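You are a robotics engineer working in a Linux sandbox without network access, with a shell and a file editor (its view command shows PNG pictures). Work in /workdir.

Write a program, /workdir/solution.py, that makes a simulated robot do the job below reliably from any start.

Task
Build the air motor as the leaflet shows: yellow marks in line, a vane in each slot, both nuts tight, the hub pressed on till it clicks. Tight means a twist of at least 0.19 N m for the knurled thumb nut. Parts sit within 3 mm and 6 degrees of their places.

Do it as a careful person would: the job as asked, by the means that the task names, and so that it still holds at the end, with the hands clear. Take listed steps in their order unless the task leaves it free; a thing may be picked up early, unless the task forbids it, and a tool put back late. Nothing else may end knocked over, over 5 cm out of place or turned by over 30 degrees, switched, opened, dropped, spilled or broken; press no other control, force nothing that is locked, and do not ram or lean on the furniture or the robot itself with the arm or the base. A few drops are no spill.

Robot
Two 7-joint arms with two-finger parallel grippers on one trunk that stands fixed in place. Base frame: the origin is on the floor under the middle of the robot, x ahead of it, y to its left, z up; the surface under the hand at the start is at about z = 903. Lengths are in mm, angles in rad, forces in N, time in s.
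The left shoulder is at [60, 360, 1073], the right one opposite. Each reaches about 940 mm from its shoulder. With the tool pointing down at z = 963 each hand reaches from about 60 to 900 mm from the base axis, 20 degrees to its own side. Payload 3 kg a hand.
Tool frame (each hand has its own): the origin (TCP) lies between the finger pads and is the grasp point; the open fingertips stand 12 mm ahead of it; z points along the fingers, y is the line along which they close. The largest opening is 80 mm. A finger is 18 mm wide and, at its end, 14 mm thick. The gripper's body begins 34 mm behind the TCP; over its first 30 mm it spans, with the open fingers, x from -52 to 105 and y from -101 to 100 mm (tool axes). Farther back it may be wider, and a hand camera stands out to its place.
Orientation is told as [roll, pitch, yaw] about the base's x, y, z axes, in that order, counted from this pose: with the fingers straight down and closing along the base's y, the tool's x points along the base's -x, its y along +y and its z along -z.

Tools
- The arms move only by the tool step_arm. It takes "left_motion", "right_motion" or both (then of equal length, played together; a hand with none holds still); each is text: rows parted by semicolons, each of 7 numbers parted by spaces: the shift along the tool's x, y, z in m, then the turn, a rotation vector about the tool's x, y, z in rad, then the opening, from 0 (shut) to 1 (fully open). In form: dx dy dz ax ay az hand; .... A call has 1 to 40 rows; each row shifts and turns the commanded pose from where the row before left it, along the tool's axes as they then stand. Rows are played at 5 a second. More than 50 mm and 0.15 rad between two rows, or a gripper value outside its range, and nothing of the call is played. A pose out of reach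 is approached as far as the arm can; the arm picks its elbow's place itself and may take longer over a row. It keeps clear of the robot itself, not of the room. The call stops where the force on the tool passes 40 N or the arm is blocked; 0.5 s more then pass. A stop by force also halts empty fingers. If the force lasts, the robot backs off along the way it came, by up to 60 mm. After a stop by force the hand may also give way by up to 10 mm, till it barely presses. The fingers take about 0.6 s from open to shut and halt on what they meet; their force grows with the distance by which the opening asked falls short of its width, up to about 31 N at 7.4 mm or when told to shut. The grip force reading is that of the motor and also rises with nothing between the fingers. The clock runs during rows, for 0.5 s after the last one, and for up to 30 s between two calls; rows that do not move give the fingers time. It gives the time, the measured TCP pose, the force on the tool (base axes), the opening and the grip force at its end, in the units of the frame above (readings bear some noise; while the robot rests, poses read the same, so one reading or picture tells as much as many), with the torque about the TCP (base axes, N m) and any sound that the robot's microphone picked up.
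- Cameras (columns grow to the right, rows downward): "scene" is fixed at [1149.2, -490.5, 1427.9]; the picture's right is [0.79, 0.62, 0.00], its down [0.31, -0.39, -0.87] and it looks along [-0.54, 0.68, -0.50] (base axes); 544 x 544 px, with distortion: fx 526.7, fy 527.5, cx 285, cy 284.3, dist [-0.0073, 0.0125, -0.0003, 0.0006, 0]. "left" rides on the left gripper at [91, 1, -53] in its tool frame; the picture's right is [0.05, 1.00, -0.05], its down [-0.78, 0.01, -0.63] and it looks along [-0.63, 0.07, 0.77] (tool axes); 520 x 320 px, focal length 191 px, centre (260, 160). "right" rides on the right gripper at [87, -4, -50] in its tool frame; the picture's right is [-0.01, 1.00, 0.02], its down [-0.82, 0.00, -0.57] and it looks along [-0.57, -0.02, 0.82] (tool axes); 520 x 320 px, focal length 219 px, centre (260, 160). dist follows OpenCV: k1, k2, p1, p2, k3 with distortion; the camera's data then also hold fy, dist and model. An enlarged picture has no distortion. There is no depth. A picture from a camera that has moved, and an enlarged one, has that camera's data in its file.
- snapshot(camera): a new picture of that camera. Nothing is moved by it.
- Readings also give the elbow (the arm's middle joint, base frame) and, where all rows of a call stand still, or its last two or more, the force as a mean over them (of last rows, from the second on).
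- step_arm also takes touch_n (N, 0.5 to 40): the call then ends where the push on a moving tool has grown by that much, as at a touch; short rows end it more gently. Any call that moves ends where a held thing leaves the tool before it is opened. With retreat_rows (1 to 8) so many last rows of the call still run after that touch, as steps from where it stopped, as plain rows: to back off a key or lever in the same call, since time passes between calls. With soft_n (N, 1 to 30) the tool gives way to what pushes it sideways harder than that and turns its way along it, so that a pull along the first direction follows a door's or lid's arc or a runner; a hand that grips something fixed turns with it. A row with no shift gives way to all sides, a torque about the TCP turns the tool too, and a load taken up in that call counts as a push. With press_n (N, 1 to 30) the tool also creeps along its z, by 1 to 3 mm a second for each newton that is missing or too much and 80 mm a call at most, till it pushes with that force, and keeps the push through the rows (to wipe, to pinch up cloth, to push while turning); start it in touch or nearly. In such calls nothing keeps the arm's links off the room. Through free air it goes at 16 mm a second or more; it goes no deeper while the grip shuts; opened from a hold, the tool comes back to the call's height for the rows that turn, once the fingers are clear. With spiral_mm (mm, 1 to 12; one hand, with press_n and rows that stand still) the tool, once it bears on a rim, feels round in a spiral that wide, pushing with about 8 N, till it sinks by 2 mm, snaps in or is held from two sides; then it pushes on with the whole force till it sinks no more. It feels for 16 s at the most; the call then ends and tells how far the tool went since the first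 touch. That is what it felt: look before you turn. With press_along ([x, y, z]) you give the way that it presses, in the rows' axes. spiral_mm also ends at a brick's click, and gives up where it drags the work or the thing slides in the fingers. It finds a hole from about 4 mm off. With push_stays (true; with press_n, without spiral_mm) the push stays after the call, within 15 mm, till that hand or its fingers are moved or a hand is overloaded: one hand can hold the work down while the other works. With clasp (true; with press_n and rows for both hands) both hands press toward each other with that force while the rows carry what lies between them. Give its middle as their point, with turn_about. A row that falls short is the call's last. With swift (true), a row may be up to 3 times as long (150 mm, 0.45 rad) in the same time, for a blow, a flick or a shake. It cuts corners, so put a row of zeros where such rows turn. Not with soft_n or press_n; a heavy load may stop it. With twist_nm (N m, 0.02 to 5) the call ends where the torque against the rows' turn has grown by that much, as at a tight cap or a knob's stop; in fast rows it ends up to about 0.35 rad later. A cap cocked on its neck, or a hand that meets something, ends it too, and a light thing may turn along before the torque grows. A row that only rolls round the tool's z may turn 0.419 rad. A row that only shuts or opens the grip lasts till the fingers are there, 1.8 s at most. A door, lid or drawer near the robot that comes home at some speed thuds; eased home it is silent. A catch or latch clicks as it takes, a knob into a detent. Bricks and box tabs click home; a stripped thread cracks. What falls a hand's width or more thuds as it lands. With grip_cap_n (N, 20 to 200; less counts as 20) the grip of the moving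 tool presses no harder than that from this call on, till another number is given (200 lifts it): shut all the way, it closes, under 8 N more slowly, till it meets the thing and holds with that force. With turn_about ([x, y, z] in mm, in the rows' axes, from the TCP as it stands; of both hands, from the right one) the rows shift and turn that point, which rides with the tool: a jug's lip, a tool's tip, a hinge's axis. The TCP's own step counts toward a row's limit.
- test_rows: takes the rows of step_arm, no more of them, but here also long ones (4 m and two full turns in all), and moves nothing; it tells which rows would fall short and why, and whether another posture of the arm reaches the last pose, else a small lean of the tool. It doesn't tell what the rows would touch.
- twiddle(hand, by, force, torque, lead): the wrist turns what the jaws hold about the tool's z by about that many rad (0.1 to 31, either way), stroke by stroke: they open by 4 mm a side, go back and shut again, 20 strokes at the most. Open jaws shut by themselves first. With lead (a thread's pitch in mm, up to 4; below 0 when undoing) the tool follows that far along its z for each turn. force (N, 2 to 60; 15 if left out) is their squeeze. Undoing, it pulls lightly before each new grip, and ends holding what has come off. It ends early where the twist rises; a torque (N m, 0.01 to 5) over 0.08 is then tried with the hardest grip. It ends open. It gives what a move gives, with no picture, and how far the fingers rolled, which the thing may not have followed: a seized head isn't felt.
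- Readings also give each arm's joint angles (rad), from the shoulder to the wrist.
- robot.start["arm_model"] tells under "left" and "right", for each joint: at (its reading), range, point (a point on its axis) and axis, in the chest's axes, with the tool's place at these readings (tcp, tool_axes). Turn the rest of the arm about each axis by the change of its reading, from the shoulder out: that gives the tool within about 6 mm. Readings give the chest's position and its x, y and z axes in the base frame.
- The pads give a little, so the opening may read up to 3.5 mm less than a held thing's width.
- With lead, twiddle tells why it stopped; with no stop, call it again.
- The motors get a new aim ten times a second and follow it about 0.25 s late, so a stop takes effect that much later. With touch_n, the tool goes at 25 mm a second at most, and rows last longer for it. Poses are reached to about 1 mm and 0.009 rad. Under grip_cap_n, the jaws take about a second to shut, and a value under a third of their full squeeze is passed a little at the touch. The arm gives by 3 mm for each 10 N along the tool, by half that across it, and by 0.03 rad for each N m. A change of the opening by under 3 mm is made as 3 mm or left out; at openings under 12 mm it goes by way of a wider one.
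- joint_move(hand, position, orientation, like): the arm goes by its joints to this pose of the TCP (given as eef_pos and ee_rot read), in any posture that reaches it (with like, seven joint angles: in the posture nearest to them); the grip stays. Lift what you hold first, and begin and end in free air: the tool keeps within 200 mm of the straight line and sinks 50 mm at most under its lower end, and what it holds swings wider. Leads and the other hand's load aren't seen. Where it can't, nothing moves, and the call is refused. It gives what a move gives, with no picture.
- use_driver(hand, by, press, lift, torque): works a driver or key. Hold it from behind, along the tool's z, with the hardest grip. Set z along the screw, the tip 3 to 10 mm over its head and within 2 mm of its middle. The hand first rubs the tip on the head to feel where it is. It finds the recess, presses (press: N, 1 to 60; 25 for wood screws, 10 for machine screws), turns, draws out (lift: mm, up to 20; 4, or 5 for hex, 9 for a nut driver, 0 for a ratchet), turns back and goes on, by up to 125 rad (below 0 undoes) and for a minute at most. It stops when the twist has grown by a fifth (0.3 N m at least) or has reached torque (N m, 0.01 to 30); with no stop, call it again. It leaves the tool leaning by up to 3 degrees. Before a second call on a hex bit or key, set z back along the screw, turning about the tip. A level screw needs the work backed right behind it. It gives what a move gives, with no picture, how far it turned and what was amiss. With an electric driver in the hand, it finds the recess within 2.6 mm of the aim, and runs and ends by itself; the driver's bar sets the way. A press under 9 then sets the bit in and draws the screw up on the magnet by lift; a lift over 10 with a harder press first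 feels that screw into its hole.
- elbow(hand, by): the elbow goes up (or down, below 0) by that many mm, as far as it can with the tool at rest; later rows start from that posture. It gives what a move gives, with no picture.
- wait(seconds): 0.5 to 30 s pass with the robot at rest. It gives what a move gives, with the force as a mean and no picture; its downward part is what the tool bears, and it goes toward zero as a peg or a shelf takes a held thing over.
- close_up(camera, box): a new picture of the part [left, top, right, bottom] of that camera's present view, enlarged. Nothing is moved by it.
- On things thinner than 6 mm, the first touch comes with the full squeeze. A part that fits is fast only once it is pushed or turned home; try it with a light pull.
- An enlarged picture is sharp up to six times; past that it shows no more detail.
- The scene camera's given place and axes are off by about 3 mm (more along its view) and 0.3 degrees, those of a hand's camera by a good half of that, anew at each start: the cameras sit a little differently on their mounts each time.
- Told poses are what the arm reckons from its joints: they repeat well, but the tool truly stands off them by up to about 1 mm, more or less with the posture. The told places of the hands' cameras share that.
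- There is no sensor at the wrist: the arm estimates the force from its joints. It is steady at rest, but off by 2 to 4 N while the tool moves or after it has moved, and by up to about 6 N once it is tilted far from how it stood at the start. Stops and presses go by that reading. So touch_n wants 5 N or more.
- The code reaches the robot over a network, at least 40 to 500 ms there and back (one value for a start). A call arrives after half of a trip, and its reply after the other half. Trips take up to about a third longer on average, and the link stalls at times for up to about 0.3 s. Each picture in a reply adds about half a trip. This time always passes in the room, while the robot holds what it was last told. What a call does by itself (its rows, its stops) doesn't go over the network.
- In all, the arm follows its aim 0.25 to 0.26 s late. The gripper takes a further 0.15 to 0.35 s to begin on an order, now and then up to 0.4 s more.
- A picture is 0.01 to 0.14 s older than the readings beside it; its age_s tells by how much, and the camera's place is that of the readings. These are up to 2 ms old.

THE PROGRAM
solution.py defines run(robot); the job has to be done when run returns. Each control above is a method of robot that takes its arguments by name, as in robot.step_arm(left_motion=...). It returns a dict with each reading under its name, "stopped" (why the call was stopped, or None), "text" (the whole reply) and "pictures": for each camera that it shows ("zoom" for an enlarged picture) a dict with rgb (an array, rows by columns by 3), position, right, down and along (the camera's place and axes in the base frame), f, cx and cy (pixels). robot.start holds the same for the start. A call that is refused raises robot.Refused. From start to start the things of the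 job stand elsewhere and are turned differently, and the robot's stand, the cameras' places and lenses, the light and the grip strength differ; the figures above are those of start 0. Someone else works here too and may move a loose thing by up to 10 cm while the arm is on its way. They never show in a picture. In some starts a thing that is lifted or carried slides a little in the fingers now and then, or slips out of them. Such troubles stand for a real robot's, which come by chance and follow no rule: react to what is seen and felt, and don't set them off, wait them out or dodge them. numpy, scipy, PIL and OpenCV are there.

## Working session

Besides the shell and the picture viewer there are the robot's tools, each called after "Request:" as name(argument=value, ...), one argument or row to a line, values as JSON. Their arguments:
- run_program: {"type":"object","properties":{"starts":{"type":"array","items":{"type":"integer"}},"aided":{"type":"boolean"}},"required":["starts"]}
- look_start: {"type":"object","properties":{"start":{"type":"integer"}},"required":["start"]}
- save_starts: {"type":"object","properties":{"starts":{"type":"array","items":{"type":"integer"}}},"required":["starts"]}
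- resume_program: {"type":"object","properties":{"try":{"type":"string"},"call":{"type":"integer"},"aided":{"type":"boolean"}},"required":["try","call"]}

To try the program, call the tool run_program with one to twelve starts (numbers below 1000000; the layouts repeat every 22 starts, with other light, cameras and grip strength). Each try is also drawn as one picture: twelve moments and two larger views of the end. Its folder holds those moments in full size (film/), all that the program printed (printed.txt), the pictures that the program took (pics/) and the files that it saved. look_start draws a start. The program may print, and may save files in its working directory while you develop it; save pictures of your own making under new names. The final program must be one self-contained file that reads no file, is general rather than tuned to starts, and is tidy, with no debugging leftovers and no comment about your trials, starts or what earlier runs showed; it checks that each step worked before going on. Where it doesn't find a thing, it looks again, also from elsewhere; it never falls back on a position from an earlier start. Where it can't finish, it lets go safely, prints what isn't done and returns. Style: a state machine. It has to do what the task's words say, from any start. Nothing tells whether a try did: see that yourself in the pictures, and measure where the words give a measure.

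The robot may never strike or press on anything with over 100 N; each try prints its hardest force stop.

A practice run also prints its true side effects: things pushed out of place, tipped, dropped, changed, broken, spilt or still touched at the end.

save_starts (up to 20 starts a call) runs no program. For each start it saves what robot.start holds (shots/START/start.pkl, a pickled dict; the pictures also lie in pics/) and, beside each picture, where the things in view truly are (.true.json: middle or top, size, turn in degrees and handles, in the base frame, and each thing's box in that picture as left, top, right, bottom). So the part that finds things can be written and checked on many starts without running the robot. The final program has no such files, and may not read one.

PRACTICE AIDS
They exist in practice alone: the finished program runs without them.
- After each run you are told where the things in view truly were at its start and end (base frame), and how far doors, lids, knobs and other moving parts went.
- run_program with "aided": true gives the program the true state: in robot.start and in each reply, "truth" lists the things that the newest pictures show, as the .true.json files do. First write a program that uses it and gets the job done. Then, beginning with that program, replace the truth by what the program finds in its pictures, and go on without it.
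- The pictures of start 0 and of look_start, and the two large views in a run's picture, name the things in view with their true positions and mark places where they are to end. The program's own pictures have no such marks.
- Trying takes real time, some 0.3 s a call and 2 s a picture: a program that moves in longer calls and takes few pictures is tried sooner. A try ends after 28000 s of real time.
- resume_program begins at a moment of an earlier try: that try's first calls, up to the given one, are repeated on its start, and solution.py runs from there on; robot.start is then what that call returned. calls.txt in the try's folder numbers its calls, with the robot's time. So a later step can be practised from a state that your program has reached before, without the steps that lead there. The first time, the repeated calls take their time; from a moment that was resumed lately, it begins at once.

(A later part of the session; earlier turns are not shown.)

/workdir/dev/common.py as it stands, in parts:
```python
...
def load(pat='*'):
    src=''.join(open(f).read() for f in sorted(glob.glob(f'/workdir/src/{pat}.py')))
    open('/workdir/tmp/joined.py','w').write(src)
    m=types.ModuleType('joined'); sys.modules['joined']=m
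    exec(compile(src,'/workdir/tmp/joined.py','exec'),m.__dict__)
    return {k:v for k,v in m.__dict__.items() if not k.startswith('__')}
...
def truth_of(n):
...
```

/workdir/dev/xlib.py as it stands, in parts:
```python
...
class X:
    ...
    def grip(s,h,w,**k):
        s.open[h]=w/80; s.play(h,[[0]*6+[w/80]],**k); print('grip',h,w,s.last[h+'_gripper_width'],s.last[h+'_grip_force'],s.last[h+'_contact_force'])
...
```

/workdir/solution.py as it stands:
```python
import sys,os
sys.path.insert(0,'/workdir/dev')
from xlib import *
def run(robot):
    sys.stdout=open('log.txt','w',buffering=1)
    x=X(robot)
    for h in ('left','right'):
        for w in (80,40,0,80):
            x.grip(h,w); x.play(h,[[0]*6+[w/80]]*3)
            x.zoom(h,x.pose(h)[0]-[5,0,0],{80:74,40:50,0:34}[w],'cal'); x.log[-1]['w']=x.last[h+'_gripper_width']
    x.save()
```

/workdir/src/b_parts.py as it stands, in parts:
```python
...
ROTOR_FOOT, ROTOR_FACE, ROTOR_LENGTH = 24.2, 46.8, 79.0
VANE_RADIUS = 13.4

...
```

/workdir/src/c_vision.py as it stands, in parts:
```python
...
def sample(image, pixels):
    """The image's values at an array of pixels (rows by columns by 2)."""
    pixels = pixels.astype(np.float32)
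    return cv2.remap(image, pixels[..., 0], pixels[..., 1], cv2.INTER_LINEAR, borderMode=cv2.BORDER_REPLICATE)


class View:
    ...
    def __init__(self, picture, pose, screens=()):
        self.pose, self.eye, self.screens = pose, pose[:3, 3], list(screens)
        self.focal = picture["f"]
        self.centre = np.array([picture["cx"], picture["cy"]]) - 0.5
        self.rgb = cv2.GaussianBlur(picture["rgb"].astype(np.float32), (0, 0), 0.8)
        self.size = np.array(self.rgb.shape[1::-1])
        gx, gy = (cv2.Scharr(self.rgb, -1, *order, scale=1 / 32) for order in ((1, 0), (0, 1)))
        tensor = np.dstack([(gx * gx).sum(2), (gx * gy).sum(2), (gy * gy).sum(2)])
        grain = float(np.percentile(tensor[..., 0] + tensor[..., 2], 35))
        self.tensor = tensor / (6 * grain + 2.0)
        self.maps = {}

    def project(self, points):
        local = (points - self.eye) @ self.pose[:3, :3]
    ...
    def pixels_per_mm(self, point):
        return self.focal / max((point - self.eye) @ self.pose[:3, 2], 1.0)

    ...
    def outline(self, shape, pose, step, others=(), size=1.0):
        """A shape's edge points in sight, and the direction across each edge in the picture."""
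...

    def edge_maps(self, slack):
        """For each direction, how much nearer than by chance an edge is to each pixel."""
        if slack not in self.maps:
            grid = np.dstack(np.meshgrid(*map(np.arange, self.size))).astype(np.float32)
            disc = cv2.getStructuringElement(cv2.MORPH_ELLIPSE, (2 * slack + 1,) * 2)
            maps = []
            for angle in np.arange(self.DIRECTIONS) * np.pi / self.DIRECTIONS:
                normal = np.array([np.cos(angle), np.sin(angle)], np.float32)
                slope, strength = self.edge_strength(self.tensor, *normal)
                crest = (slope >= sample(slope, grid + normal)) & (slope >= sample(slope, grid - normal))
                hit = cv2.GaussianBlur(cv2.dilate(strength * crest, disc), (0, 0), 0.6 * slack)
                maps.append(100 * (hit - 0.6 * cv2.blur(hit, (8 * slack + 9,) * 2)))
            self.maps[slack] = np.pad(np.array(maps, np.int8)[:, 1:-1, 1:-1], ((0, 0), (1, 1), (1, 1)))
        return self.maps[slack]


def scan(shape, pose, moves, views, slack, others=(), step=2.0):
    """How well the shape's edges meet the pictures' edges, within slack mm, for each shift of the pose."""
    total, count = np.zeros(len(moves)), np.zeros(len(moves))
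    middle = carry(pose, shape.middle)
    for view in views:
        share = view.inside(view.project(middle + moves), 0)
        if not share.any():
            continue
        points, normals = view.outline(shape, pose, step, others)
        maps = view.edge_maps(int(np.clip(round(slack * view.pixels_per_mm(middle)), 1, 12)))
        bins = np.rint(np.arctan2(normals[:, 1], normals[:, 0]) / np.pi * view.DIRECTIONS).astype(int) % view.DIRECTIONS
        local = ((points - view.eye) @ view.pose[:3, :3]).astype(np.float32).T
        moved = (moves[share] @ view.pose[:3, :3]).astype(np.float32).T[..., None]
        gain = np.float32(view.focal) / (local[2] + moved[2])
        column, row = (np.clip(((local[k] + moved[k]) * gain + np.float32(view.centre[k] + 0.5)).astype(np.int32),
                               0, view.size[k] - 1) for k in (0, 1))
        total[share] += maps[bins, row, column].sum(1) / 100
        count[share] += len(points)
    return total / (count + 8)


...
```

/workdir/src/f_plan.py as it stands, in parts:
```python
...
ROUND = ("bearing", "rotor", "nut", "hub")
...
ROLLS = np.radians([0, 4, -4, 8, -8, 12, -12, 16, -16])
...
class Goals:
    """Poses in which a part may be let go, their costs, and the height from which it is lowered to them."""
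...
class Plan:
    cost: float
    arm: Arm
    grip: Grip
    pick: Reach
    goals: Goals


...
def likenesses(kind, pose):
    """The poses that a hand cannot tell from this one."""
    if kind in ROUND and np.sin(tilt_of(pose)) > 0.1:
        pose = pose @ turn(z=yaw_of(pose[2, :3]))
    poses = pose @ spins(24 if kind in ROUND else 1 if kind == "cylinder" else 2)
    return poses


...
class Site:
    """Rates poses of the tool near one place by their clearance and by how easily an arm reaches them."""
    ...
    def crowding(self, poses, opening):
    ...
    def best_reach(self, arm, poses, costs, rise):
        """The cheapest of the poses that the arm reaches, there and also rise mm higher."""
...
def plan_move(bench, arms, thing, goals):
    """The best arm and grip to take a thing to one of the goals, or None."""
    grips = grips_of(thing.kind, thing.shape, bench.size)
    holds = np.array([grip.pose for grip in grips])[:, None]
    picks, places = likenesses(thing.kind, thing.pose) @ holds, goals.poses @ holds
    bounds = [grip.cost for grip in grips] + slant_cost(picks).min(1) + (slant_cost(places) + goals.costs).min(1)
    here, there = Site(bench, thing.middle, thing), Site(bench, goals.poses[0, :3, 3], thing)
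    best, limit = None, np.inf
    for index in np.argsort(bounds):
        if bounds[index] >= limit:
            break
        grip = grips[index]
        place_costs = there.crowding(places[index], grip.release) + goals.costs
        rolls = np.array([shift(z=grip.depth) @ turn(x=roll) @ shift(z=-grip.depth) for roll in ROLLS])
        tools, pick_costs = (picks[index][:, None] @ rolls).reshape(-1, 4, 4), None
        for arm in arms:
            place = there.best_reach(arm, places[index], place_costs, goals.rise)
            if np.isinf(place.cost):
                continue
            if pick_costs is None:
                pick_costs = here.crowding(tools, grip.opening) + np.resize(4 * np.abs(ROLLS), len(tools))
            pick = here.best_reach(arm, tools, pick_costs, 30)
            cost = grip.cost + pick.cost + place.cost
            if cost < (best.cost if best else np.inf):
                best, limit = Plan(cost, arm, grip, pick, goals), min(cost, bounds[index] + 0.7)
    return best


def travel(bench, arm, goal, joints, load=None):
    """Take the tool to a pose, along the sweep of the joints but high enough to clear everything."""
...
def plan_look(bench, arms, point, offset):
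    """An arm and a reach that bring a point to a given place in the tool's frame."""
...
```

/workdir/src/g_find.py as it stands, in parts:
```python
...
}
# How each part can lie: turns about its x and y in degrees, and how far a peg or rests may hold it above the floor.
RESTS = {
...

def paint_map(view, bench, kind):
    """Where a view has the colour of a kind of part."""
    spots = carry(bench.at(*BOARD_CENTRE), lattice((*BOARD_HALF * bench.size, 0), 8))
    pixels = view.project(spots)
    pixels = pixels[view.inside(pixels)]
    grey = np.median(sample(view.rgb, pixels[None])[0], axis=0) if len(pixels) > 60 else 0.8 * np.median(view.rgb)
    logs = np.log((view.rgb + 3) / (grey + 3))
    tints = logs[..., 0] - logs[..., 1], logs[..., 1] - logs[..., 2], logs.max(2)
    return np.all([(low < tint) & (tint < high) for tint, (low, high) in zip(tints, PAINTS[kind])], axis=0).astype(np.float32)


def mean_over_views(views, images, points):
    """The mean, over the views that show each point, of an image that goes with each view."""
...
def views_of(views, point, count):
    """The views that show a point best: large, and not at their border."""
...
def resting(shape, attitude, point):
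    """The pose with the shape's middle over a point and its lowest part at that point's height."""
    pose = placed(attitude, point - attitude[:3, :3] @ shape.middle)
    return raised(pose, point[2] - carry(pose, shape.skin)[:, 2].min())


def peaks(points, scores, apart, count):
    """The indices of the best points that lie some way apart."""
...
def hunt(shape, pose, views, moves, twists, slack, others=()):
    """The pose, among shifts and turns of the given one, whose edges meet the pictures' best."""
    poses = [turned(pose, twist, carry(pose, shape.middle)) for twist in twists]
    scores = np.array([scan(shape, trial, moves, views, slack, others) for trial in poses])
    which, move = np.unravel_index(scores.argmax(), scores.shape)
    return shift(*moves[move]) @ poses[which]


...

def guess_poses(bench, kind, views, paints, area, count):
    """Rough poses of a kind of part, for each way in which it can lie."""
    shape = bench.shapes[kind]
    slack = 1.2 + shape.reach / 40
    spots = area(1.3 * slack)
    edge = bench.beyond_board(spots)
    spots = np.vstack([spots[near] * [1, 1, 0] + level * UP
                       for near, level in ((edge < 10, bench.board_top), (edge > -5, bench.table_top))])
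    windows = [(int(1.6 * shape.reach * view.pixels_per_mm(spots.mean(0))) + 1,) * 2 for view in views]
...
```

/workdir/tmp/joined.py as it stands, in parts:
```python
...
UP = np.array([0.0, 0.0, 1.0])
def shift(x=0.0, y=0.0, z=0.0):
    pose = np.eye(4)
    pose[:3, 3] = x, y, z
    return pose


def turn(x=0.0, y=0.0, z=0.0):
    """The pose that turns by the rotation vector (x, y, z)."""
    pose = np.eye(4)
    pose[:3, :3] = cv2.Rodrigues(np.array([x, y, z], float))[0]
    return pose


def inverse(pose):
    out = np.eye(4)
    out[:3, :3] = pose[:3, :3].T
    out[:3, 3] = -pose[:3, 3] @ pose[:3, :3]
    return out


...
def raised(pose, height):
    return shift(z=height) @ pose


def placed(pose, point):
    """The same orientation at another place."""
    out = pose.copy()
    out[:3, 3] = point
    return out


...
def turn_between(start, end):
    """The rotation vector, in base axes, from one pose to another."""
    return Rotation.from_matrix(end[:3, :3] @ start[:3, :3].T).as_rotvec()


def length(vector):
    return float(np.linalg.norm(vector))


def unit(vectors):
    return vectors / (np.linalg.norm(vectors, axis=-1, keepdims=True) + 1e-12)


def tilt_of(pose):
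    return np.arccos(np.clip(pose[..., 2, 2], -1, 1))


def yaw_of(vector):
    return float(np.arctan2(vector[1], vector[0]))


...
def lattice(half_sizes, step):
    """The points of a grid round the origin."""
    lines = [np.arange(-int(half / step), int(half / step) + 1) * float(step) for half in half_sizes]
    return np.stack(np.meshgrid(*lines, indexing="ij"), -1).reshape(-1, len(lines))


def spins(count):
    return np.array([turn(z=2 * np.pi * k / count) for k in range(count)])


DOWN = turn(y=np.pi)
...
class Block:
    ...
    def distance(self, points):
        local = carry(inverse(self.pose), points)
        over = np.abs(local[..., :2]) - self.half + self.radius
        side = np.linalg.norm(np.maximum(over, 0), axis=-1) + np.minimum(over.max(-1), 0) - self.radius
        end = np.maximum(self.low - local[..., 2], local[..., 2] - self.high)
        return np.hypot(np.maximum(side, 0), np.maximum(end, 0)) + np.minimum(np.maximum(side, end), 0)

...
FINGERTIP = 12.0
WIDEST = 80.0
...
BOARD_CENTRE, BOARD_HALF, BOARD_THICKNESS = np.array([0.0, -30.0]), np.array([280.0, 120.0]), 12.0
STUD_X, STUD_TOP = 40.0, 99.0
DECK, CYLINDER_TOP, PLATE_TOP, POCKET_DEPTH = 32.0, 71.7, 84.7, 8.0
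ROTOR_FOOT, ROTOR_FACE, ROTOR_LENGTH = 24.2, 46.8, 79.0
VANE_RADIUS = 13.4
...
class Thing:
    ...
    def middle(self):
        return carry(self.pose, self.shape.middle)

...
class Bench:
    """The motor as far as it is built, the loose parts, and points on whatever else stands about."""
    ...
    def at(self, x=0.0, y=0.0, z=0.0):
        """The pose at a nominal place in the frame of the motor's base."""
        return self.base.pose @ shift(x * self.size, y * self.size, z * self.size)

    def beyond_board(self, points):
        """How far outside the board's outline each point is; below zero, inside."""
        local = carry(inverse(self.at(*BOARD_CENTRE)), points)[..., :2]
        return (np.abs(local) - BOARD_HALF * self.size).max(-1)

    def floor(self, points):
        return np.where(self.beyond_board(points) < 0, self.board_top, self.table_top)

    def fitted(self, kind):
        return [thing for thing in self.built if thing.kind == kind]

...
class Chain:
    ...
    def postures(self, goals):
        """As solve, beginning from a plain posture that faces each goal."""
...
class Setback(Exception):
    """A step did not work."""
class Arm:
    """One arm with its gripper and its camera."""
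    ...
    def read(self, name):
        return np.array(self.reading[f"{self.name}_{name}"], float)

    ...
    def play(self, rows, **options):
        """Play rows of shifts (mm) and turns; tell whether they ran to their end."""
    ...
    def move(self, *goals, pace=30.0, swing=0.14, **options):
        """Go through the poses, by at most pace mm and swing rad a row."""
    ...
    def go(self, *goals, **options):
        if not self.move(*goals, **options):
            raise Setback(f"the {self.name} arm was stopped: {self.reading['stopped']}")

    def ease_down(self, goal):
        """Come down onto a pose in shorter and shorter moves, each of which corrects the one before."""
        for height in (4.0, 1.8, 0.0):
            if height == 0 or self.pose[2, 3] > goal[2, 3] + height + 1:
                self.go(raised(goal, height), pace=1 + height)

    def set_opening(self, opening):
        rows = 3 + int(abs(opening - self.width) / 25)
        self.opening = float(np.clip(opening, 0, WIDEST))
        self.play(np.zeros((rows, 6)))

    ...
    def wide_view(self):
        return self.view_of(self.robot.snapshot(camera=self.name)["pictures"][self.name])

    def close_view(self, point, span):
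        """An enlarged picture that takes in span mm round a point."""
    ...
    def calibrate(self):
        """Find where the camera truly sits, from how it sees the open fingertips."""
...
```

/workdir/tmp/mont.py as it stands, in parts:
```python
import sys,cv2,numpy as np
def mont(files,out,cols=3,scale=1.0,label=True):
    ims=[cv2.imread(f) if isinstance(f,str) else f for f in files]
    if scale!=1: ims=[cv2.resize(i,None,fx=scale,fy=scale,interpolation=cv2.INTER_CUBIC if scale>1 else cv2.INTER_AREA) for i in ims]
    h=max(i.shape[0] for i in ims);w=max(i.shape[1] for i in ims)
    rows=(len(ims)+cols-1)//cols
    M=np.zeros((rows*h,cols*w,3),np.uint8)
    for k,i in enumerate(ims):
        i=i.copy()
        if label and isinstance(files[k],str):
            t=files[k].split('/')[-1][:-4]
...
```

View /workdir/tmp/a.png

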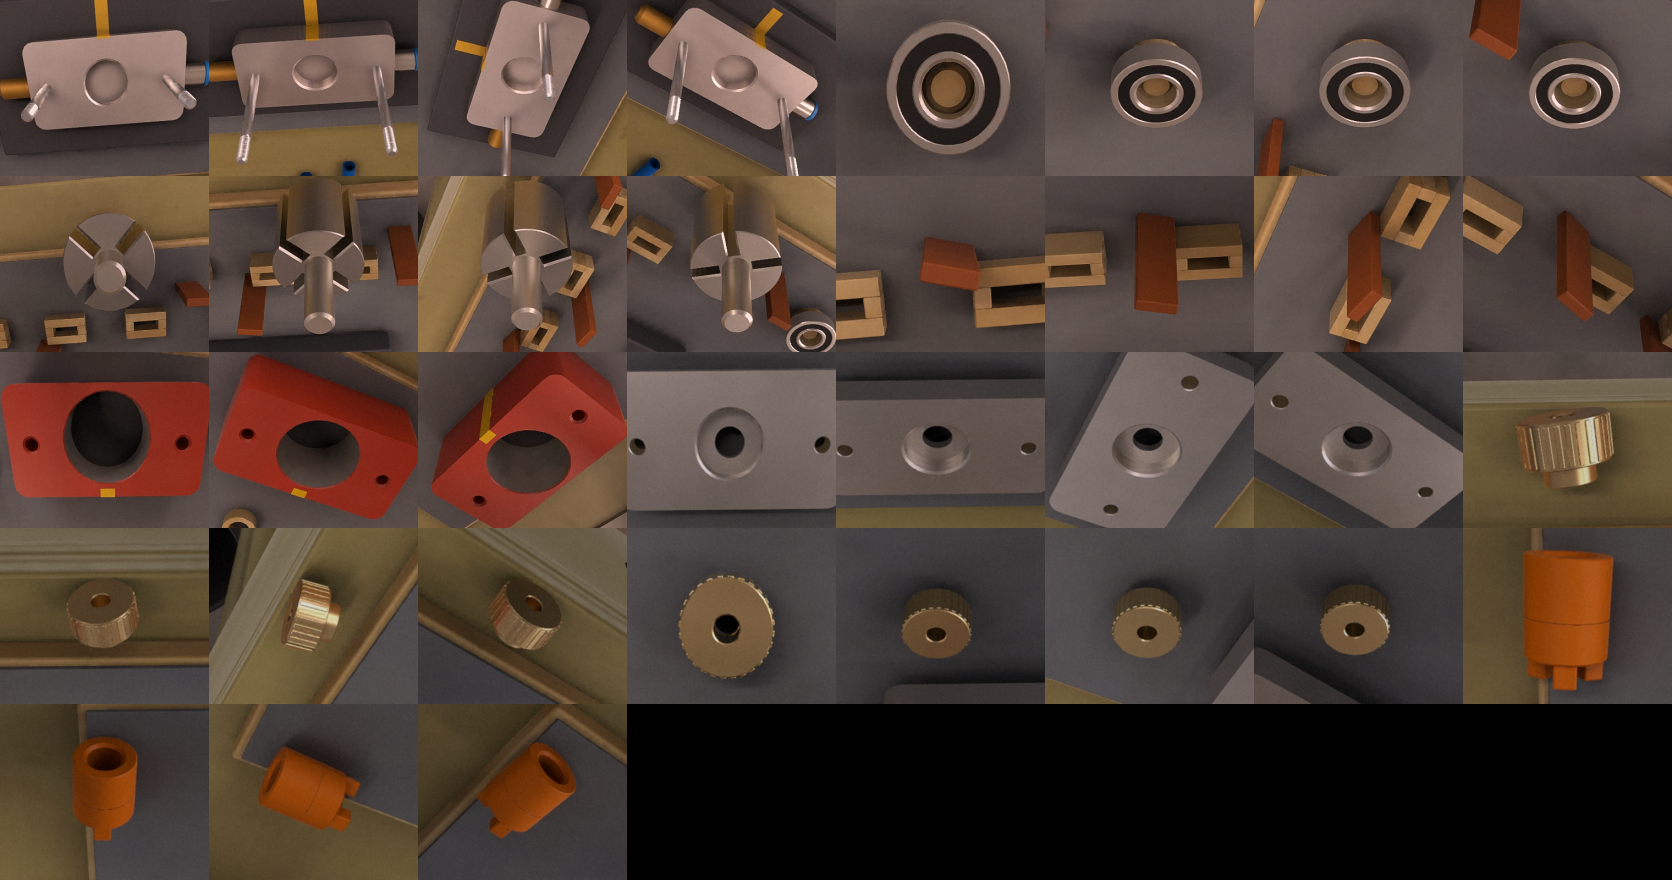

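```bash
cd /workdir && python3 - <<'E'
p='src/g_find.py'; s=open(p).read()
s=s[:s.index('def guess_poses')]
a=s.index('# How each part can lie'); b=s.index('def paint_map')
s=s[:a]+'''# How each part can lie, the likely ways and the others: turns about its x and y in degrees,
# and how far a peg or a rest may hold it above the floor.
RESTS = {
    "cylinder": ([(0, 0, 0)], [(0, 180, 0), (90, 0, 0), (-90, 0, 0), (0, 90, 0), (0, -90, 0)]),
    "plate": ([(0, 0, 5)], [(0, 0, 0), (0, 180, 2), (0, 90, 0)]),
    "rotor": ([(0, 0, 0), (0, 90, 0)], [(0, 28, 0)]),
    "hub": ([(0, 90, 0), (0, 0, 0)], [(0, 180, 0)]),
    "bearing": ([(0, 0, 7), (0, 0, 0)], []),
    "vane": ([(0, 0, 0), (90, 0, 0)], [(0, 90, 0)]),
    "nut": ([(0, 0, 0), (0, 48, 0), (0, 90, 0), (0, 180, 0)], []),
}
# The share of each part that shows its colour.
PAINTED = {"cylinder": 0.65, "plate": 0.8, "rotor": 0.55, "hub": 0.95, "bearing": 0.15, "vane": 0.95, "nut": 0.95}


'''+s[b:]
s+='''def inner_points(shape, count):
    """Points spread through the inside of a shape."""
    skin = shape.skin[np.linspace(0, len(shape.skin) - 1, count).astype(int)]
    return shape.middle + 0.7 * (skin - shape.middle)


def guess_poses(bench, kind, rests, views, paints, area, count):
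    """Rough poses of a kind of part within an area, for each way in which it may lie."""
    shape = bench.shapes[kind]
    slack = 1.2 + shape.reach / 40
    spots = carry(area[0], lattice((*area[1], 0), 1.3 * slack))
    edge = bench.beyond_board(spots)
    spots = np.vstack([spots[near] * [1, 1, 0] + level * UP
                       for near, level in ((edge < 10, bench.board_top), (edge > -5, bench.table_top))])
    windows = [(int(1.6 * shape.reach * view.pixels_per_mm(spots.mean(0))) + 1,) * 2 for view in views]
    tinted = [cv2.blur(paint, window) for paint, window in zip(paints, windows)]
    marked = [cv2.blur(cv2.dilate(paint, None) * (view.tensor[..., 0] + view.tensor[..., 2] > 3), window) * window[0]
              for view, paint, window in zip(views, paints, windows)]
    guesses = []
    for about_x, about_y, prop in rests:
        attitude = turn(*np.radians([about_x, about_y]))
        middles = spots + carry(resting(shape, attitude, prop * bench.size * UP), shape.middle)
        middles = middles[mean_over_views(views, tinted, middles) > (0.3 if shape.reach > 50 else 0.06)]
        middles = middles[mean_over_views(views, marked, middles) > 2.0]
        for other in bench.built + bench.loose:
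            local = carry(inverse(other.pose), middles)
            middles = middles[other.shape.blocks[0].distance(local) > min(shape.blocks[0].half)]
        upright = about_x == 0 and about_y % 180 == 0
        turns = spins(1 if upright and kind in ("bearing", "nut") else 48 if shape.reach > 35 else 24)
        turns = turns[:len(turns) // 2] if kind == "vane" or upright and kind in ("plate", "rotor") else turns
        poses = turns @ attitude @ shift(*-shape.middle)
        scores = np.zeros((len(middles), len(poses)))
        patches = np.floor(middles[:, :2] / 110) @ [1, 1000]
        for patch in np.unique(patches):
            inside = np.flatnonzero(patches == patch)
            centre = middles[inside].mean(0)
            best = views_of(views, centre, 2)
            masks = [paints[views.index(view)] for view in best]
            for k, pose in enumerate(poses):
                probes = middles[inside, None] + carry(pose, inner_points(shape, 14))
                fill = mean_over_views(best, masks, probes.reshape(-1, 3)).reshape(-1, 14).mean(1) / PAINTED[kind]
                filled = inside[fill > 0.6]
                if len(filled):
                    edges = scan(shape, shift(*centre) @ pose, middles[filled] - centre, best, slack,
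                                 step=2.0 if shape.reach < 35 else 5.0)
                    scores[filled, k] = edges * np.minimum(fill[fill > 0.6], 1)
        guesses += [(scores[k].max(), shift(*middles[k]) @ poses[scores[k].argmax()])
                    for k in peaks(middles, scores.max(1), 8, 2 * count + 2)]
    return [pose for _, pose in sorted(guesses, key=lambda entry: -entry[0])[:3 * count + 5]]


def merit_of(bench, kind, found, views):
    """From 0 to 1, how well edges, colours and the floor bear out a fit."""
    shape = bench.shapes[kind]

    def share(paint, points):
        return mean_over_views(views, [paint_map(view, bench, paint) for view in views], carry(found.pose, points)).mean()

    merit = found.support * min(share(kind, inner_points(shape, 100)) / PAINTED[kind], 1)
    if kind == "cylinder":
        merit *= 0.6 + 0.4 * share("mark", (lattice((2, 1, 0), 1) + (0, -25.8, 39.7)) * bench.size)
    skin = carry(found.pose, shape.skin)
    sunk = np.percentile(bench.floor(skin) - skin[:, 2], 98)
    return merit * np.clip(1.2 - 0.1 * sunk, 0.3, 1)


def righted(kind, shape, pose):
    """For a part that is alike at both ends, the same pose with its z upward."""
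    if kind in ("vane", "bearing") and pose[2, 2] < 0:
        return pose @ shift(z=shape.height) @ turn(x=np.pi)
    return pose


def find_parts(bench, kind, rests, views, area, count):
    """Up to count things of a kind within an area, each with its merit, the best first."""
    shape, others = bench.shapes[kind], bench.others()
    guesses = guess_poses(bench, kind, rests, views, [paint_map(view, bench, kind) for view in views], area, count)
    if kind == "cylinder":
        guesses = [guess @ spin for guess in guesses[:3] for spin in spins(2)]
    rated = []
    for guess in guesses:
        best = views_of(views, carry(guess, shape.middle), 4)
        found = fit(shape, guess, best, (3, 3, 3, 0.1, 0.1, 0.2), others, widths=(2.0, 1.2, 0.6, 0.3))
        rated.append((merit_of(bench, kind, found, best), Thing(kind, shape, righted(kind, shape, found.pose))))
    merits, middles = np.array([merit for merit, _ in rated]), np.array([thing.middle for _, thing in rated])
    return [rated[k] for k in peaks(middles, merits, 0.7 * shape.reach, count)]


def refine(bench, thing, views):
    """The best fit near a thing's supposed pose, in close views."""
    shape, others = thing.shape, bench.others(thing)
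    pose = hunt(shape, thing.pose, views, lattice((4.8, 4.8, 3.6), 1.2), [np.zeros(3)], 1.0, others)
    spread = (2, 2, 2, 0.06, 0.06, 0.1)
    found = fit(shape, pose, views, spread, others, widths=(1.5, 0.8, 0.4, 0.2))
    if thing.kind in ("rotor", "hub"):
        twists = np.radians(np.arange(0, 120, 7.5))[:, None] * found.pose[:3, 2]
        pose = hunt(shape, found.pose, views, lattice((2, 2, 2), 1), twists, 1.0, others)
        found = fit(shape, pose, views, spread, others, widths=(1.5, 0.8, 0.4, 0.2))
    return found
'''
s=s.replace('''    spots = carry(bench.at(*BOARD_CENTRE), lattice((*BOARD_HALF * bench.size, 0), 8))
    pixels = view.project(spots)
    pixels = pixels[view.inside(pixels)]
    grey = np.median(sample(view.rgb, pixels[None])[0], axis=0) if len(pixels) > 60 else 0.8 * np.median(view.rgb)
    logs = np.log((view.rgb + 3) / (grey + 3))
''','''    logs = np.log((view.rgb + 3) / (view.grey + 3))
''')
s=s.replace('''def paint_map(view, bench, kind):''','''def board_colour(view, bench):
    """The colour that the grey board has in a wide view."""
    pixels = view.project(carry(bench.at(*BOARD_CENTRE), lattice((*BOARD_HALF * bench.size, 0), 8)))
    pixels = pixels[view.inside(pixels)]
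    return np.median(sample(view.rgb, pixels[None])[0], axis=0) if len(pixels) > 60 else 0.8 * np.median(view.rgb)


def paint_map(view, kind):''')
s=s.replace('paint_map(view, bench, ','paint_map(view, ')
open(p,'w').write(s)
p='src/c_vision.py'; s=open(p).read()
s=s.replace('''        self.maps = {}

    def project''','''        self.maps, self.grey = {}, None

    def project''')
s=s.replace('''            self.maps[slack] = np.pad(np.array(maps, np.int8)[:, 1:-1, 1:-1], ((0, 0), (1, 1), (1, 1)))
''','''            self.maps = {slack: np.pad(np.array(maps, np.int8)[:, 1:-1, 1:-1], ((0, 0), (1, 1), (1, 1)))}
''')
s=s.replace('''    def edge_maps(self, slack):
        """For each direction, how much nearer than by chance an edge is to each pixel."""
        if slack not in self.maps:
''','''    def edge_maps(self, slack, point):
        """For each direction, how much likelier than by chance an edge is within slack mm of each pixel."""
        if slack not in self.maps:
            reach = int(np.clip(round(slack * self.pixels_per_mm(point)), 1, 12))
''')
s=s.replace('(2 * slack + 1,) * 2','(2 * reach + 1,) * 2').replace('0.6 * slack)','0.6 * reach)').replace('(8 * slack + 9,)','(8 * reach + 9,)')
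s=s.replace('view.edge_maps(int(np.clip(round(slack * view.pixels_per_mm(middle)), 1, 12)))','view.edge_maps(slack, middle)')
open(p,'w').write(s)
p='src/f_plan.py'; s=open(p).read()
s=s.replace('''    pick: Reach
    goals: Goals
''','''    pick: Reach
    held: np.ndarray
''')
s=s.replace('''                best, limit = Plan(cost, arm, grip, pick, goals), min''','''                held = inverse(picks[index, pick.index // len(ROLLS)]) @ thing.pose
                best, limit = Plan(cost, arm, grip, pick, held), min''')
s=s.replace('''    poses = pose @ spins(24 if kind in ROUND else 1 if kind == "cylinder" else 2)
    return poses
''','''    return pose @ spins(24 if kind in ROUND else 1 if kind == "cylinder" else 2)
''')
open(p,'w').write(s)
E
cat > src/h_states.py <<'E'


# ---------------------------------------------------------------- the job


class State(Enum):
    RISE = auto()
    FIND_BASE = auto()
    SURVEY = auto()
    INSPECT = auto()
    PLAN = auto()
    TURN_ROTOR = auto()
    GRASP = auto()
    CARRY = auto()
    LOWER = auto()
    PRESS = auto()
    TIGHTEN = auto()
    CHECK = auto()
    RECOVER = auto()
    WITHDRAW = auto()
    END = auto()


@dataclass
class Step:
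    """One part of the leaflet: the height of its seat, where it first meets the motor, and where it is let go."""
    name: str
    kind: str
    seat: float
    entry: float
    short: tuple
    then: State


STEPS = [
    Step("lower bearing", "bearing", DECK - POCKET_DEPTH, DECK, (4.8,), State.PRESS),
    Step("rotor", "rotor", ROTOR_FOOT, DECK, (0,), State.CHECK),
    Step("cylinder", "cylinder", DECK, STUD_TOP, (0, 5, 10), State.CHECK),
    *(Step(f"vane {k}", "vane", DECK, CYLINDER_TOP, (10, 13), State.CHECK) for k in (1, 2, 3, 4)),
    Step("end plate", "plate", CYLINDER_TOP, SHAFT_TOP, (0, 4), State.CHECK),
    Step("upper bearing", "bearing", PLATE_TOP - POCKET_DEPTH, SHAFT_TOP, (4.8,), State.PRESS),
    *(Step(f"nut {k}", "nut", PLATE_TOP, STUD_TOP, (0,), State.TIGHTEN) for k in (1, 2)),
    Step("hub", "hub", PLATE_TOP, SHAFT_TOP, (0,), State.PRESS),
]


class Assembly:
    """The state machine: each state is a method that returns the next state."""

    def __init__(self, robot):
        self.robot = robot
        self.arms = [Arm(robot, name) for name in ("left", "right")]
        self.out = set(self.arms)
        self.todo = list(STEPS)
        self.state = State.RISE
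        self.bench = self.arm = self.thing = self.plan = self.held = self.goal = None

    def run(self):
        while self.state is not State.END:
            try:
                self.state = getattr(self, self.state.name.lower())()
            except Setback as setback:
                print(f"{self.step.name}: {setback}")
                self.state = State.END

    @property
    def step(self):
        return self.todo[0]

    def use(self, arm):
        """Work with this arm from now on, with the other one out of the way."""
        for other in self.out - {arm}:
            self.park(other)
        self.arm, self.out = arm, {arm}
        return arm

    def park(self, arm):
        pose = shift(400, 450 * arm.side, 1290) @ DOWN
        travel(self.bench, arm, pose, arm.chain.postures([pose])[0][0])

    def look(self, point, span, distance=90.0, offsets=((0.6, 0.6), (-0.1, -0.5))):
        """Close views of a point from several places."""
        views, arms = [], self.arms
        for ahead, aside in offsets:
            arm, reach = plan_look(self.bench, arms, point, (ahead * distance, aside * distance, distance))
            self.use(arm).opening = WIDEST
            travel(self.bench, arm, reach.pose, reach.joints)
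            views.append(arm.close_view(point, span))
            arms = [arm]
        return views

    def rise(self):
        for arm in self.arms:
            arm.go(raised(arm.pose, max(1290 - arm.pose[2, 3], 0)), shift(520, 190 * arm.side, 1290) @ DOWN)
            arm.calibrate()
        return State.FIND_BASE

    def find_base(self):
        found = find_base([arm.wide_view() for arm in self.arms])
        self.bench = Bench(found.pose, found.size)
        views = self.look(self.bench.at(z=40)[:3, 3], 150, 130, ((0.5, 0.8), (-0.3, 0), (0.5, -0.8)))
        base = self.bench.base
        pose = hunt(base.shape, base.pose, views, lattice((6, 6, 9), 1.5), lattice((0, 0, 0.03), 0.015), 1.5)
        found = fit(base.shape, pose, views, (4, 4, 4, 0, 0, 0.05), widths=(2, 1, 0.5, 0.3, 0.2), size_spread=0.03)
        self.bench = Bench(found.pose, found.size * self.bench.size)
        return State.SURVEY

    def survey(self):
        bench, tiles, wides = self.bench, [], []
        for k, x in enumerate(self.arm.side * np.array([-300, -150, 0, 150, 300])):
            eye = bench.at(x, -170 + 50 * (k % 2), 390) @ turn(z=np.pi / 2) @ DOWN @ turn(y=0.2)
            arm = self.use(self.arms[int(eye[1, 3] < 0)])
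            eye = eye @ shift(*-arm.mount[:3, 3])
            poses = [shift(*back * unit(arm.chain.shoulder - eye[:3, 3]) * [1, 1, 0]) @ eye for back in range(0, 300, 20)]
            joints, reached = arm.chain.postures(poses)
            travel(bench, arm, poses[reached.argmax()], joints[reached.argmax()])
            wides.append(arm.wide_view())
            for y, span in ((-115, 290), (80, 230)):
                tiles.append(arm.close_view(bench.at(0.85 * x, y)[:3, 3], span))
                tiles[-1].grey = board_colour(wides[-1], bench)
        bench.loose = []
        for kind, (likely, _) in RESTS.items():
            count = sum(step.kind == kind for step in self.todo)
            found = find_parts(bench, kind, likely, tiles, (bench.at(0, -5), (340, 210)), count)
            bench.loose += [thing for _, thing in found]
        return State.INSPECT

    def inspect(self):
        bench = self.bench
        self.thing = thing = next(thing for thing in bench.loose if thing.kind == self.step.kind)
        self.views = self.look(thing.middle, 2 * thing.shape.reach + 25)
        found = refine(bench, thing, self.views)
        thing.pose = found.pose
        return State.PLAN

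    def seats(self):
        """The free places of the present part, each with a cost."""
        bench, step = self.bench, self.step
        if step.kind == "vane":
            rotor = bench.fitted("rotor")[0]
            first = yaw_of(rotor.pose[:3, 0]) - yaw_of(bench.base.pose[:3, 0])
            seats = [(bench.at(z=step.seat) @ turn(z=angle) @ shift(VANE_RADIUS * bench.size + 0.6), 1 - np.sin(angle))
                     for angle in first + np.arange(4) * np.pi / 2]
        else:
            seats = [(bench.at(x, 0, step.seat), 0) for x in ((-STUD_X, STUD_X) if step.kind == "nut" else (0,))]
        return [(seat, cost) for seat, cost in seats
                if all(length((seat - thing.pose)[:3, 3]) > 8 for thing in bench.fitted(step.kind))]

    def goals(self):
        step = self.step
        ways = [(raised(pose, short), cost + 0.1 * (short - step.short[0]))
                for seat, cost in self.seats() for pose in likenesses(step.kind, seat) for short in step.short]
        poses, costs = map(np.array, zip(*ways))
        return Goals(poses, costs, (step.entry - step.seat) * self.bench.size - step.short[0] + 8)

    def plan_(self):
        self.way = plan_move(self.bench, self.arms, self.thing, self.goals())
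        if not self.way:
            raise Setback("no plan")
        return State.GRASP

    def grasp(self):
        bench, thing, way = self.bench, self.thing, self.way
        arm = self.use(way.arm)
        arm.opening = WIDEST
        travel(bench, arm, raised(way.pick.pose, 40), way.pick.joints)
        view = arm.close_view(thing.middle, 2 * thing.shape.reach + 15)
        found = fit(thing.shape, thing.pose, [view], (0.5, 0.5, 0.15, 0.005, 0.005, 0.01), bench.others(thing))
        tool = found.pose @ inverse(thing.pose) @ way.pick.pose
        arm.set_opening(way.grip.opening)
        arm.move(raised(tool, 15), pace=5, touch_n=7)
        arm.move(raised(tool, 4), pace=3, touch_n=7)
        arm.move(tool, pace=1.5, touch_n=7)
        arm.set_opening(0)
        if not -4 < arm.width - way.grip.width < 3:
            raise Setback("the fingers did not close on the part")
        self.held = way.held
        arm.go(raised(arm.pose, 30), pace=6)
        return State.CARRY

    def measure_held(self):
        arm, thing = self.arm, self.thing
        thing.pose = arm.pose @ self.held
        view = arm.close_view(thing.middle, 2 * thing.shape.reach + 12)
        found = fit(thing.shape, thing.pose, [view], (1.5, 0.3, 0.5, 0.03, 0.08, 0.02), axes=arm.pose)
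        thing.pose, self.held = found.pose, inverse(arm.pose) @ found.pose

    def carry(self):
        bench, arm, thing = self.bench, self.arm, self.thing
        self.measure_held()
        goals = self.goals()
        site = Site(bench, goals.poses[0, :3, 3], thing)
        tools = goals.poses @ inverse(self.way.held)
        reach = site.best_reach(arm, tools, site.crowding(tools, self.way.grip.release) + goals.costs, goals.rise)
        if np.isinf(reach.cost):
            raise Setback("no way to its place")
        self.goal = goals.poses[reach.index]
        travel(bench, arm, raised(self.goal @ inverse(self.held), goals.rise + 6), reach.joints, thing)
        return State.LOWER

    def lower(self):
        bench, arm, thing, step = self.bench, self.arm, self.thing, self.step
        self.measure_held()
        view = arm.close_view(bench.at(z=40)[:3, 3], 130)
        for part in bench.built:
            if part.kind in ("base", "cylinder", "plate", "rotor"):
                fit(part.shape, part.pose, [view], (0.5, 0.5, 0.2, 0, 0, 0.003), bench.others(part))
        tool = self.goal @ inverse(self.held)
        arm.ease_down(raised(tool, bench.at(z=step.entry)[2, 3] - self.goal[2, 3] + 1.5))
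        arm.move(tool, pace=2, touch_n=9)
        print("left", arm.pose[2, 3] - tool[2, 3])
        if arm.pose[2, 3] - tool[2, 3] > 2 and step.kind not in ("nut", "hub"):
            arm.play(np.zeros((5, 6)), press_n=10, spiral_mm=3, press_along=list(-arm.pose[2, :3]))
            print("left", arm.pose[2, 3] - tool[2, 3])
        arm.close_view(bench.at(z=60)[:3, 3], 130)
        arm.set_opening(self.way.grip.release)
        arm.go(raised(arm.pose, 30), pace=6)
        thing.pose, self.held = placed(self.goal, [*self.goal[:2, 3], bench.at(z=step.seat)[2, 3]]), None
        return step.then

    def above(self, pose, opening, rise=25):
        bench = self.bench
        site = Site(bench, pose[:3, 3], self.thing)
        tools = np.vstack([pose @ spins(24) @ DOWN @ turn(y=lean) for lean in np.radians([0, 5, -5, 10, -10])])
        costs = site.crowding(tools, opening)
        arm, reach = min(((arm, site.best_reach(arm, tools, costs, rise)) for arm in self.arms), key=lambda way: way[1].cost)
        if np.isinf(reach.cost):
            raise Setback("out of reach")
        self.use(arm).opening = opening
        travel(bench, arm, raised(reach.pose, rise), reach.joints)
        return reach.pose

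    def press(self):
        thing = self.thing
        opening = {"lower bearing": 0, "upper bearing": 17, "hub": 0}[self.step.name]
        tool = self.above(raised(thing.pose, thing.shape.height + FINGERTIP + 1), opening)
        self.arm.move(raised(tool, -3), pace=2, touch_n=8)
        self.arm.play(np.zeros((10, 6)), press_n=28, press_along=list(-self.arm.pose[2, :3]))
        print("pressed", self.arm.pose[2, 3] - tool[2, 3] + 1)
        self.arm.go(raised(self.arm.pose, 40), pace=8)
        return State.CHECK

    def tighten(self):
        thing = self.thing
        self.look(thing.middle, 70)
        return State.END

    def check(self):
        bench, thing = self.bench, self.thing
        views = self.look(carry(thing.pose, thing.shape.height * UP), 2 * thing.shape.reach + 30)
        others = bench.others(thing)
        pose = hunt(thing.shape, thing.pose, views, lattice((1, 1, 10), 1) + 8 * UP,
                    lattice((0, 0, 1.05 * (thing.kind in ("rotor", "hub"))), 0.08), 1.0, others)
        found = fit(thing.shape, pose, views, (1, 1, 1, 0.03, 0.03, 0.05), others)
        print("CHECK", self.step.name, found.support, (found.pose - thing.pose)[:3, 3], np.degrees(tilt_of(found.pose)))
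        if thing.kind == "rotor":
            thing.pose = found.pose
        if thing.kind in ("cylinder", "vane"):
            rotor = bench.fitted("rotor")[0]
            rotor.pose = refine(bench, rotor, views).pose
        bench.loose.remove(thing)
        bench.built.append(thing)
        self.todo.pop(0)
        return State.INSPECT if self.todo else State.END


def run(robot):
    Assembly(robot).run()
E
sed -i 's/def plan_(self)/def plan(self)/; s/self.thing = self.plan = /self.thing = self.way = /' src/h_states.py
cat > dev/harness.py <<'E'
"""Dev only: logs calls and fits, saves overlays and checkpoints. exec'd after the joined source."""
import sys,os,pickle,time,re,traceback,glob
np.set_printoptions(precision=2,suppress=True,linewidth=220)
class Proxy:
    def __init__(s,r,n=0): s.r=r; s.start=r.start; s.Refused=r.Refused; s.n=n
    def __getattr__(s,name):
        def call(**k):
            s.n+=1
            r=getattr(s.r,name)(**k)
            if name not in('snapshot','close_up'):
                h=k.get('hand') or ('left' if 'left_motion' in k else 'right')
                m=k.get(h+'_motion','')
                o={a:(np.round(b,2).tolist() if a!='hand' else b) for a,b in k.items() if 'motion' not in a}
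                extra=[l for l in r['text'].splitlines() if not re.match(r'(left|right)[_ ](eef|ee_|cont|ft_|grip|joint|elbow)|chest|time_s',l)]
                print(f"  #{s.n} {r['time_s']:.0f}s {name[:4]} {h[0]} {m.count(';')+1}r {o or ''} p{np.array(r[h+'_eef_pos'])} F{np.array(r[h+'_contact_force'])} T{np.array(r[h+'_ft_torque'])} w{r[h+'_gripper_width']} q3={r[h+'_joint angles'][2]}",r['stopped'] or '',' / '.join(extra)[:400])
            return r
        return call
_fit=fit; SHOW=[0]
def overlay(view,shape,pose,others,size=1.):
    im=np.ascontiguousarray(view.rgb[...,::-1].clip(0,255).astype('u1'))
    for q in view.project(view.outline(shape,pose,1.0 if shape.reach<45 else 2.0,others,size)[0]):
        if np.abs(q).max()<2000: cv2.circle(im,tuple(int(x) for x in np.round(q*16)),9,(0,255,0),-1,cv2.LINE_AA,4)
    return im
def fit(shape,pose,views,spread,others=(),**k):
    f=_fit(shape,pose,views,spread,others,**k)
    who=sys._getframe(1).f_code.co_name
    if who not in QUIET and not (who=='find_base' and len(views)==2):
        A=k.get('axes',np.eye(4))[:3,:3]
        kind=[n for n,s in (JOB.bench.shapes.items() if JOB.bench else []) if s is shape]
        SHOW[0]+=1
        print(f"  fit{SHOW[0]:03d} {who} {kind} sup {f.support:.2f} d{(carry(f.pose,shape.middle)-carry(pose,shape.middle))@A} r{np.degrees(turn_between(pose,f.pose))@A} at{carry(f.pose,shape.middle)} tilt {np.degrees(tilt_of(f.pose)):.1f}"+(f" size {f.size:.4f}" if abs(f.size-1)>1e-4 else ''))
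        cv2.imwrite(f'fits/{SHOW[0]:03d}.jpg',np.hstack([overlay(v,shape,f.pose,others,f.size) for v in views[:3]]))
    return f
QUIET={'find_parts','<listcomp>','<genexpr>'}
_find=find_parts
def find_parts(bench,kind,*a,**k):
    t=time.process_time(); r=_find(bench,kind,*a,**k)
    print('  found',kind,f'{time.process_time()-t:.1f}s',' | '.join(f'{m:.2f} {t.middle.round()} t{np.degrees(tilt_of(t.pose)):.0f}' for m,t in r)); return r
_plan=plan_move
def plan_move(*a,**k):
    t=time.process_time(); p=_plan(*a,**k)
    print(f'  plan {time.process_time()-t:.1f}s',p and f'{p.arm.name} cost {p.cost:.2f} grip {p.grip.cost:.2f} at{p.grip.pose[:3,3]} z{p.grip.pose[:3,2]} pick {p.pick.cost:.2f} z{p.pick.pose[:3,2]} x{p.pick.pose[:3,0]}'); return p
class Saver(pickle.Pickler):
    def persistent_id(s,o):
        if isinstance(o,Proxy): return 'robot'
        if isinstance(o,View): return 'none'
        if isinstance(o,State): return 'state:'+o.name
        if isinstance(o,Step): return 'step:'+o.name
        if isinstance(o,type) and globals().get(o.__name__) is o and o.__module__==__name__: return 'class:'+o.__name__
class Loader(pickle.Unpickler):
    def persistent_load(s,p):
        k,_,n=p.partition(':')
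        return {'robot':lambda:ROBOT,'none':lambda:None,'state':lambda:State[n],'class':lambda:globals()[n],'step':lambda:[x for x in STEPS if x.name==n][0]}[k]()
_view_of=Arm.view_of
def view_of(self,picture):
    v=_view_of(self,picture)
    with open('views.pkl','ab') as f: pickle.dump(dict(n=ROBOT.n,state=JOB.state.name,step=JOB.todo[0].name if JOB.todo else '',hand=self.name,tool=self.pose,width=self.width,pose=v.pose,f=picture['f'],cx=picture['cx'],cy=picture['cy'],png=cv2.imencode('.png',np.ascontiguousarray(picture['rgb']))[1]),f)
    return v
Arm.view_of=view_of
def run(robot):
    global JOB,ROBOT
    out=sys.stdout; sys.stdout=open('log.txt','w',buffering=1)
    os.makedirs('fits',exist_ok=True); os.makedirs('ck',exist_ok=True)
    ROBOT=Proxy(robot)
    if robot.start['time_s']>1:
        JOB=Loader(open(f'/workdir/runs/{RESUME[0]}/ck/{RESUME[1]}.pkl','rb')).load(); ROBOT.n=int(RESUME[1].split('_')[0])
    else: JOB=Assembly(ROBOT)
    def wrap(name):
        f=getattr(Assembly,name)
        def g(self):
            step=self.todo[0].name if self.todo else 'done'
            print(f'== {name} ({step}) call {ROBOT.n} cpu {time.process_time():.0f}')
            Saver(open(f'ck/{ROBOT.n}_{name}.pkl','wb')).dump(self)
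            if (name,step)==STOP or name==STOP: return State.END
            return f(self)
        setattr(Assembly,name,g)
    for st in State:
        if hasattr(Assembly,st.name.lower()): wrap(st.name.lower())
    try:
        if 'experiment' in globals(): experiment(JOB)
        else: JOB.run()
    except Exception: traceback.print_exc(file=sys.stdout); print(traceback.format_exc()[-300:],file=out)
    import resource
    print('todo',len(JOB.todo),'calls',ROBOT.n,f'cpu {time.process_time():.0f}','MB',resource.getrusage(0).ru_maxrss//1024,file=out); sys.stdout=out
RESUME=STOP=None
E
cat > mk.sh <<'E'
#!/bin/bash
# mk.sh [python lines appended] : dev build with harness.  mk.sh final : clean build
cd /workdir
if [ "$1" = final ]; then cat src/*.py > solution.py; else
(echo 'import os; os.environ["OPENBLAS_NUM_THREADS"]="1"'; cat src/*.py dev/harness.py; echo 'cv2.setNumThreads(1)'; echo "$1") > solution.py; fi
python3 -m py_compile solution.py
E
chmod +x mk.sh; ./mk.sh; df -h /workdir | tail -1; cd dev; python3 - <<'E'
from common import *
for n in range(22):
    T=truth_of(n); c,s=np.cos(T['yaw']),np.sin(T['yaw']); R=np.array([[c,-s],[s,c]])
    print(n,T['base'][:2].round(),' '.join(f"{t['kind'][:3]}{((np.array(t['centre'])-T['base'])[:2]@R).round().astype(int).tolist()}"+(f"t{t['tilt']}" if t['tilt'] else '') for t in T['things'] if t['kind'] not in('bearing','vane')).replace(', ',','))
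E
```

```text
/dev/vda        252G  1.6G   80G   2% /
0 [707.  28.] rot[-54,145]t90 cyl[-240,-5] pla[165,33]t7 nut[-48,-135] nut[51,-153] hub[-154,38]t90
1 [ 709. -234.] rot[-173,63] cyl[-238,39] pla[187,25] nut[229,-78] nut[202,-128] hub[-120,11]t90
2 [714. -15.] rot[50,152]t90 cyl[-195,83] pla[184,24] nut[142,-124] nut[278,-41] hub[249,-124]t90
3 [789. 150.] rot[-218,-42] cyl[-191,64] pla[199,22] nut[5,-127] nut[237,-92] hub[154,75]t90
4 [772. -11.] rot[184,-123] cyl[-184,31] pla[168,34]t7 nut[262,-106] nut[97,-168]t90 hub[259,18]t90
5 [ 754. -287.] rot[146,-134] cyl[-253,100]t19 pla[191,35]t6 nut[225,-118] nut[279,10]t48 hub[55,-171]t90
6 [ 732. -225.] rot[-157,25] cyl[-233,-33] pla[188,25] nut[200,109]t90 nut[-67,76] hub[103,-96]t90
7 [ 754. -185.] rot[-138,5] cyl[-252,44] pla[175,39] nut[244,102] nut[25,102]t90 hub[252,-120]t90
8 [ 686. -177.] rot[-261,-92] cyl[-182,72] pla[196,22] nut[228,-173]t90 nut[-44,78] hub[107,-127]t90
9 [730. 160.] rot[-247,-110] cyl[-242,-7] pla[169,21]t7 nut[126,84] nut[253,-145] hub[-113,72]t90
10 [ 717. -113.] rot[-259,-99] cyl[-223,22] pla[188,22] nut[143,-71] nut[251,-6] hub[155,121]t90
11 [709.  76.] rot[-49,-147] cyl[-229,-22] pla[192,24] nut[203,-171]t90 nut[222,-37] hub[268,-121]t90
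12 [ 743. -146.] rot[-271,-56] cyl[-152,32] pla[200,13] nut[-171,-67] nut[271,-157]t48 hub[33,84]t90
13 [798.  38.] rot[-204,77] cyl[-246,-39] pla[189,29] nut[-130,25] nut[242,-103] hub[115,-165]t90
14 [684. 102.] rot[-243,-133] cyl[-248,36] pla[176,34] nut[128,-166]t90 nut[-61,-154]t50 hub[221,-108]t90
15 [ 794. -233.] rot[-178,-45] cyl[-154,54] pla[185,24] nut[104,-64] nut[231,-68] hub[279,-67]t90
16 [ 781. -157.] rot[-187,146]t90 cyl[-214,-4] pla[210,28]t7 nut[106,30] nut[284,-1] hub[-3,132]t90
17 [ 755. -159.] rot[-254,-55] cyl[-185,46] pla[191,25] nut[-3,-142] nut[159,101]t48 hub[208,-124]t90
18 [ 728. -195.] rot[-260,-100] cyl[-187,67] pla[176,32]t7 nut[147,98]t26 nut[44,-147] hub[-64,-145]t90
19 [734. 123.] rot[-131,33] cyl[-221,69] pla[189,30] nut[125,-48] nut[268,42] hub[48,78]t90
20 [753.  54.] rot[70,-136] cyl[-208,62] pla[190,27] nut[247,-65] nut[262,-104] hub[164,-85]t90
21 [706.  88.] rot[31,83] cyl[-201,47] pla[166,21]t7 nut[101,100] nut[118,-114] hub[285,44]t90
```

```bash
cd /workdir && sed -i 's/^VANE_RADIUS = 13.4/SHAFT_TOP = ROTOR_FOOT + ROTOR_LENGTH\nVANE_RADIUS = 13.4/' src/b_parts.py && ./mk.sh
```

```text
(no output)
```

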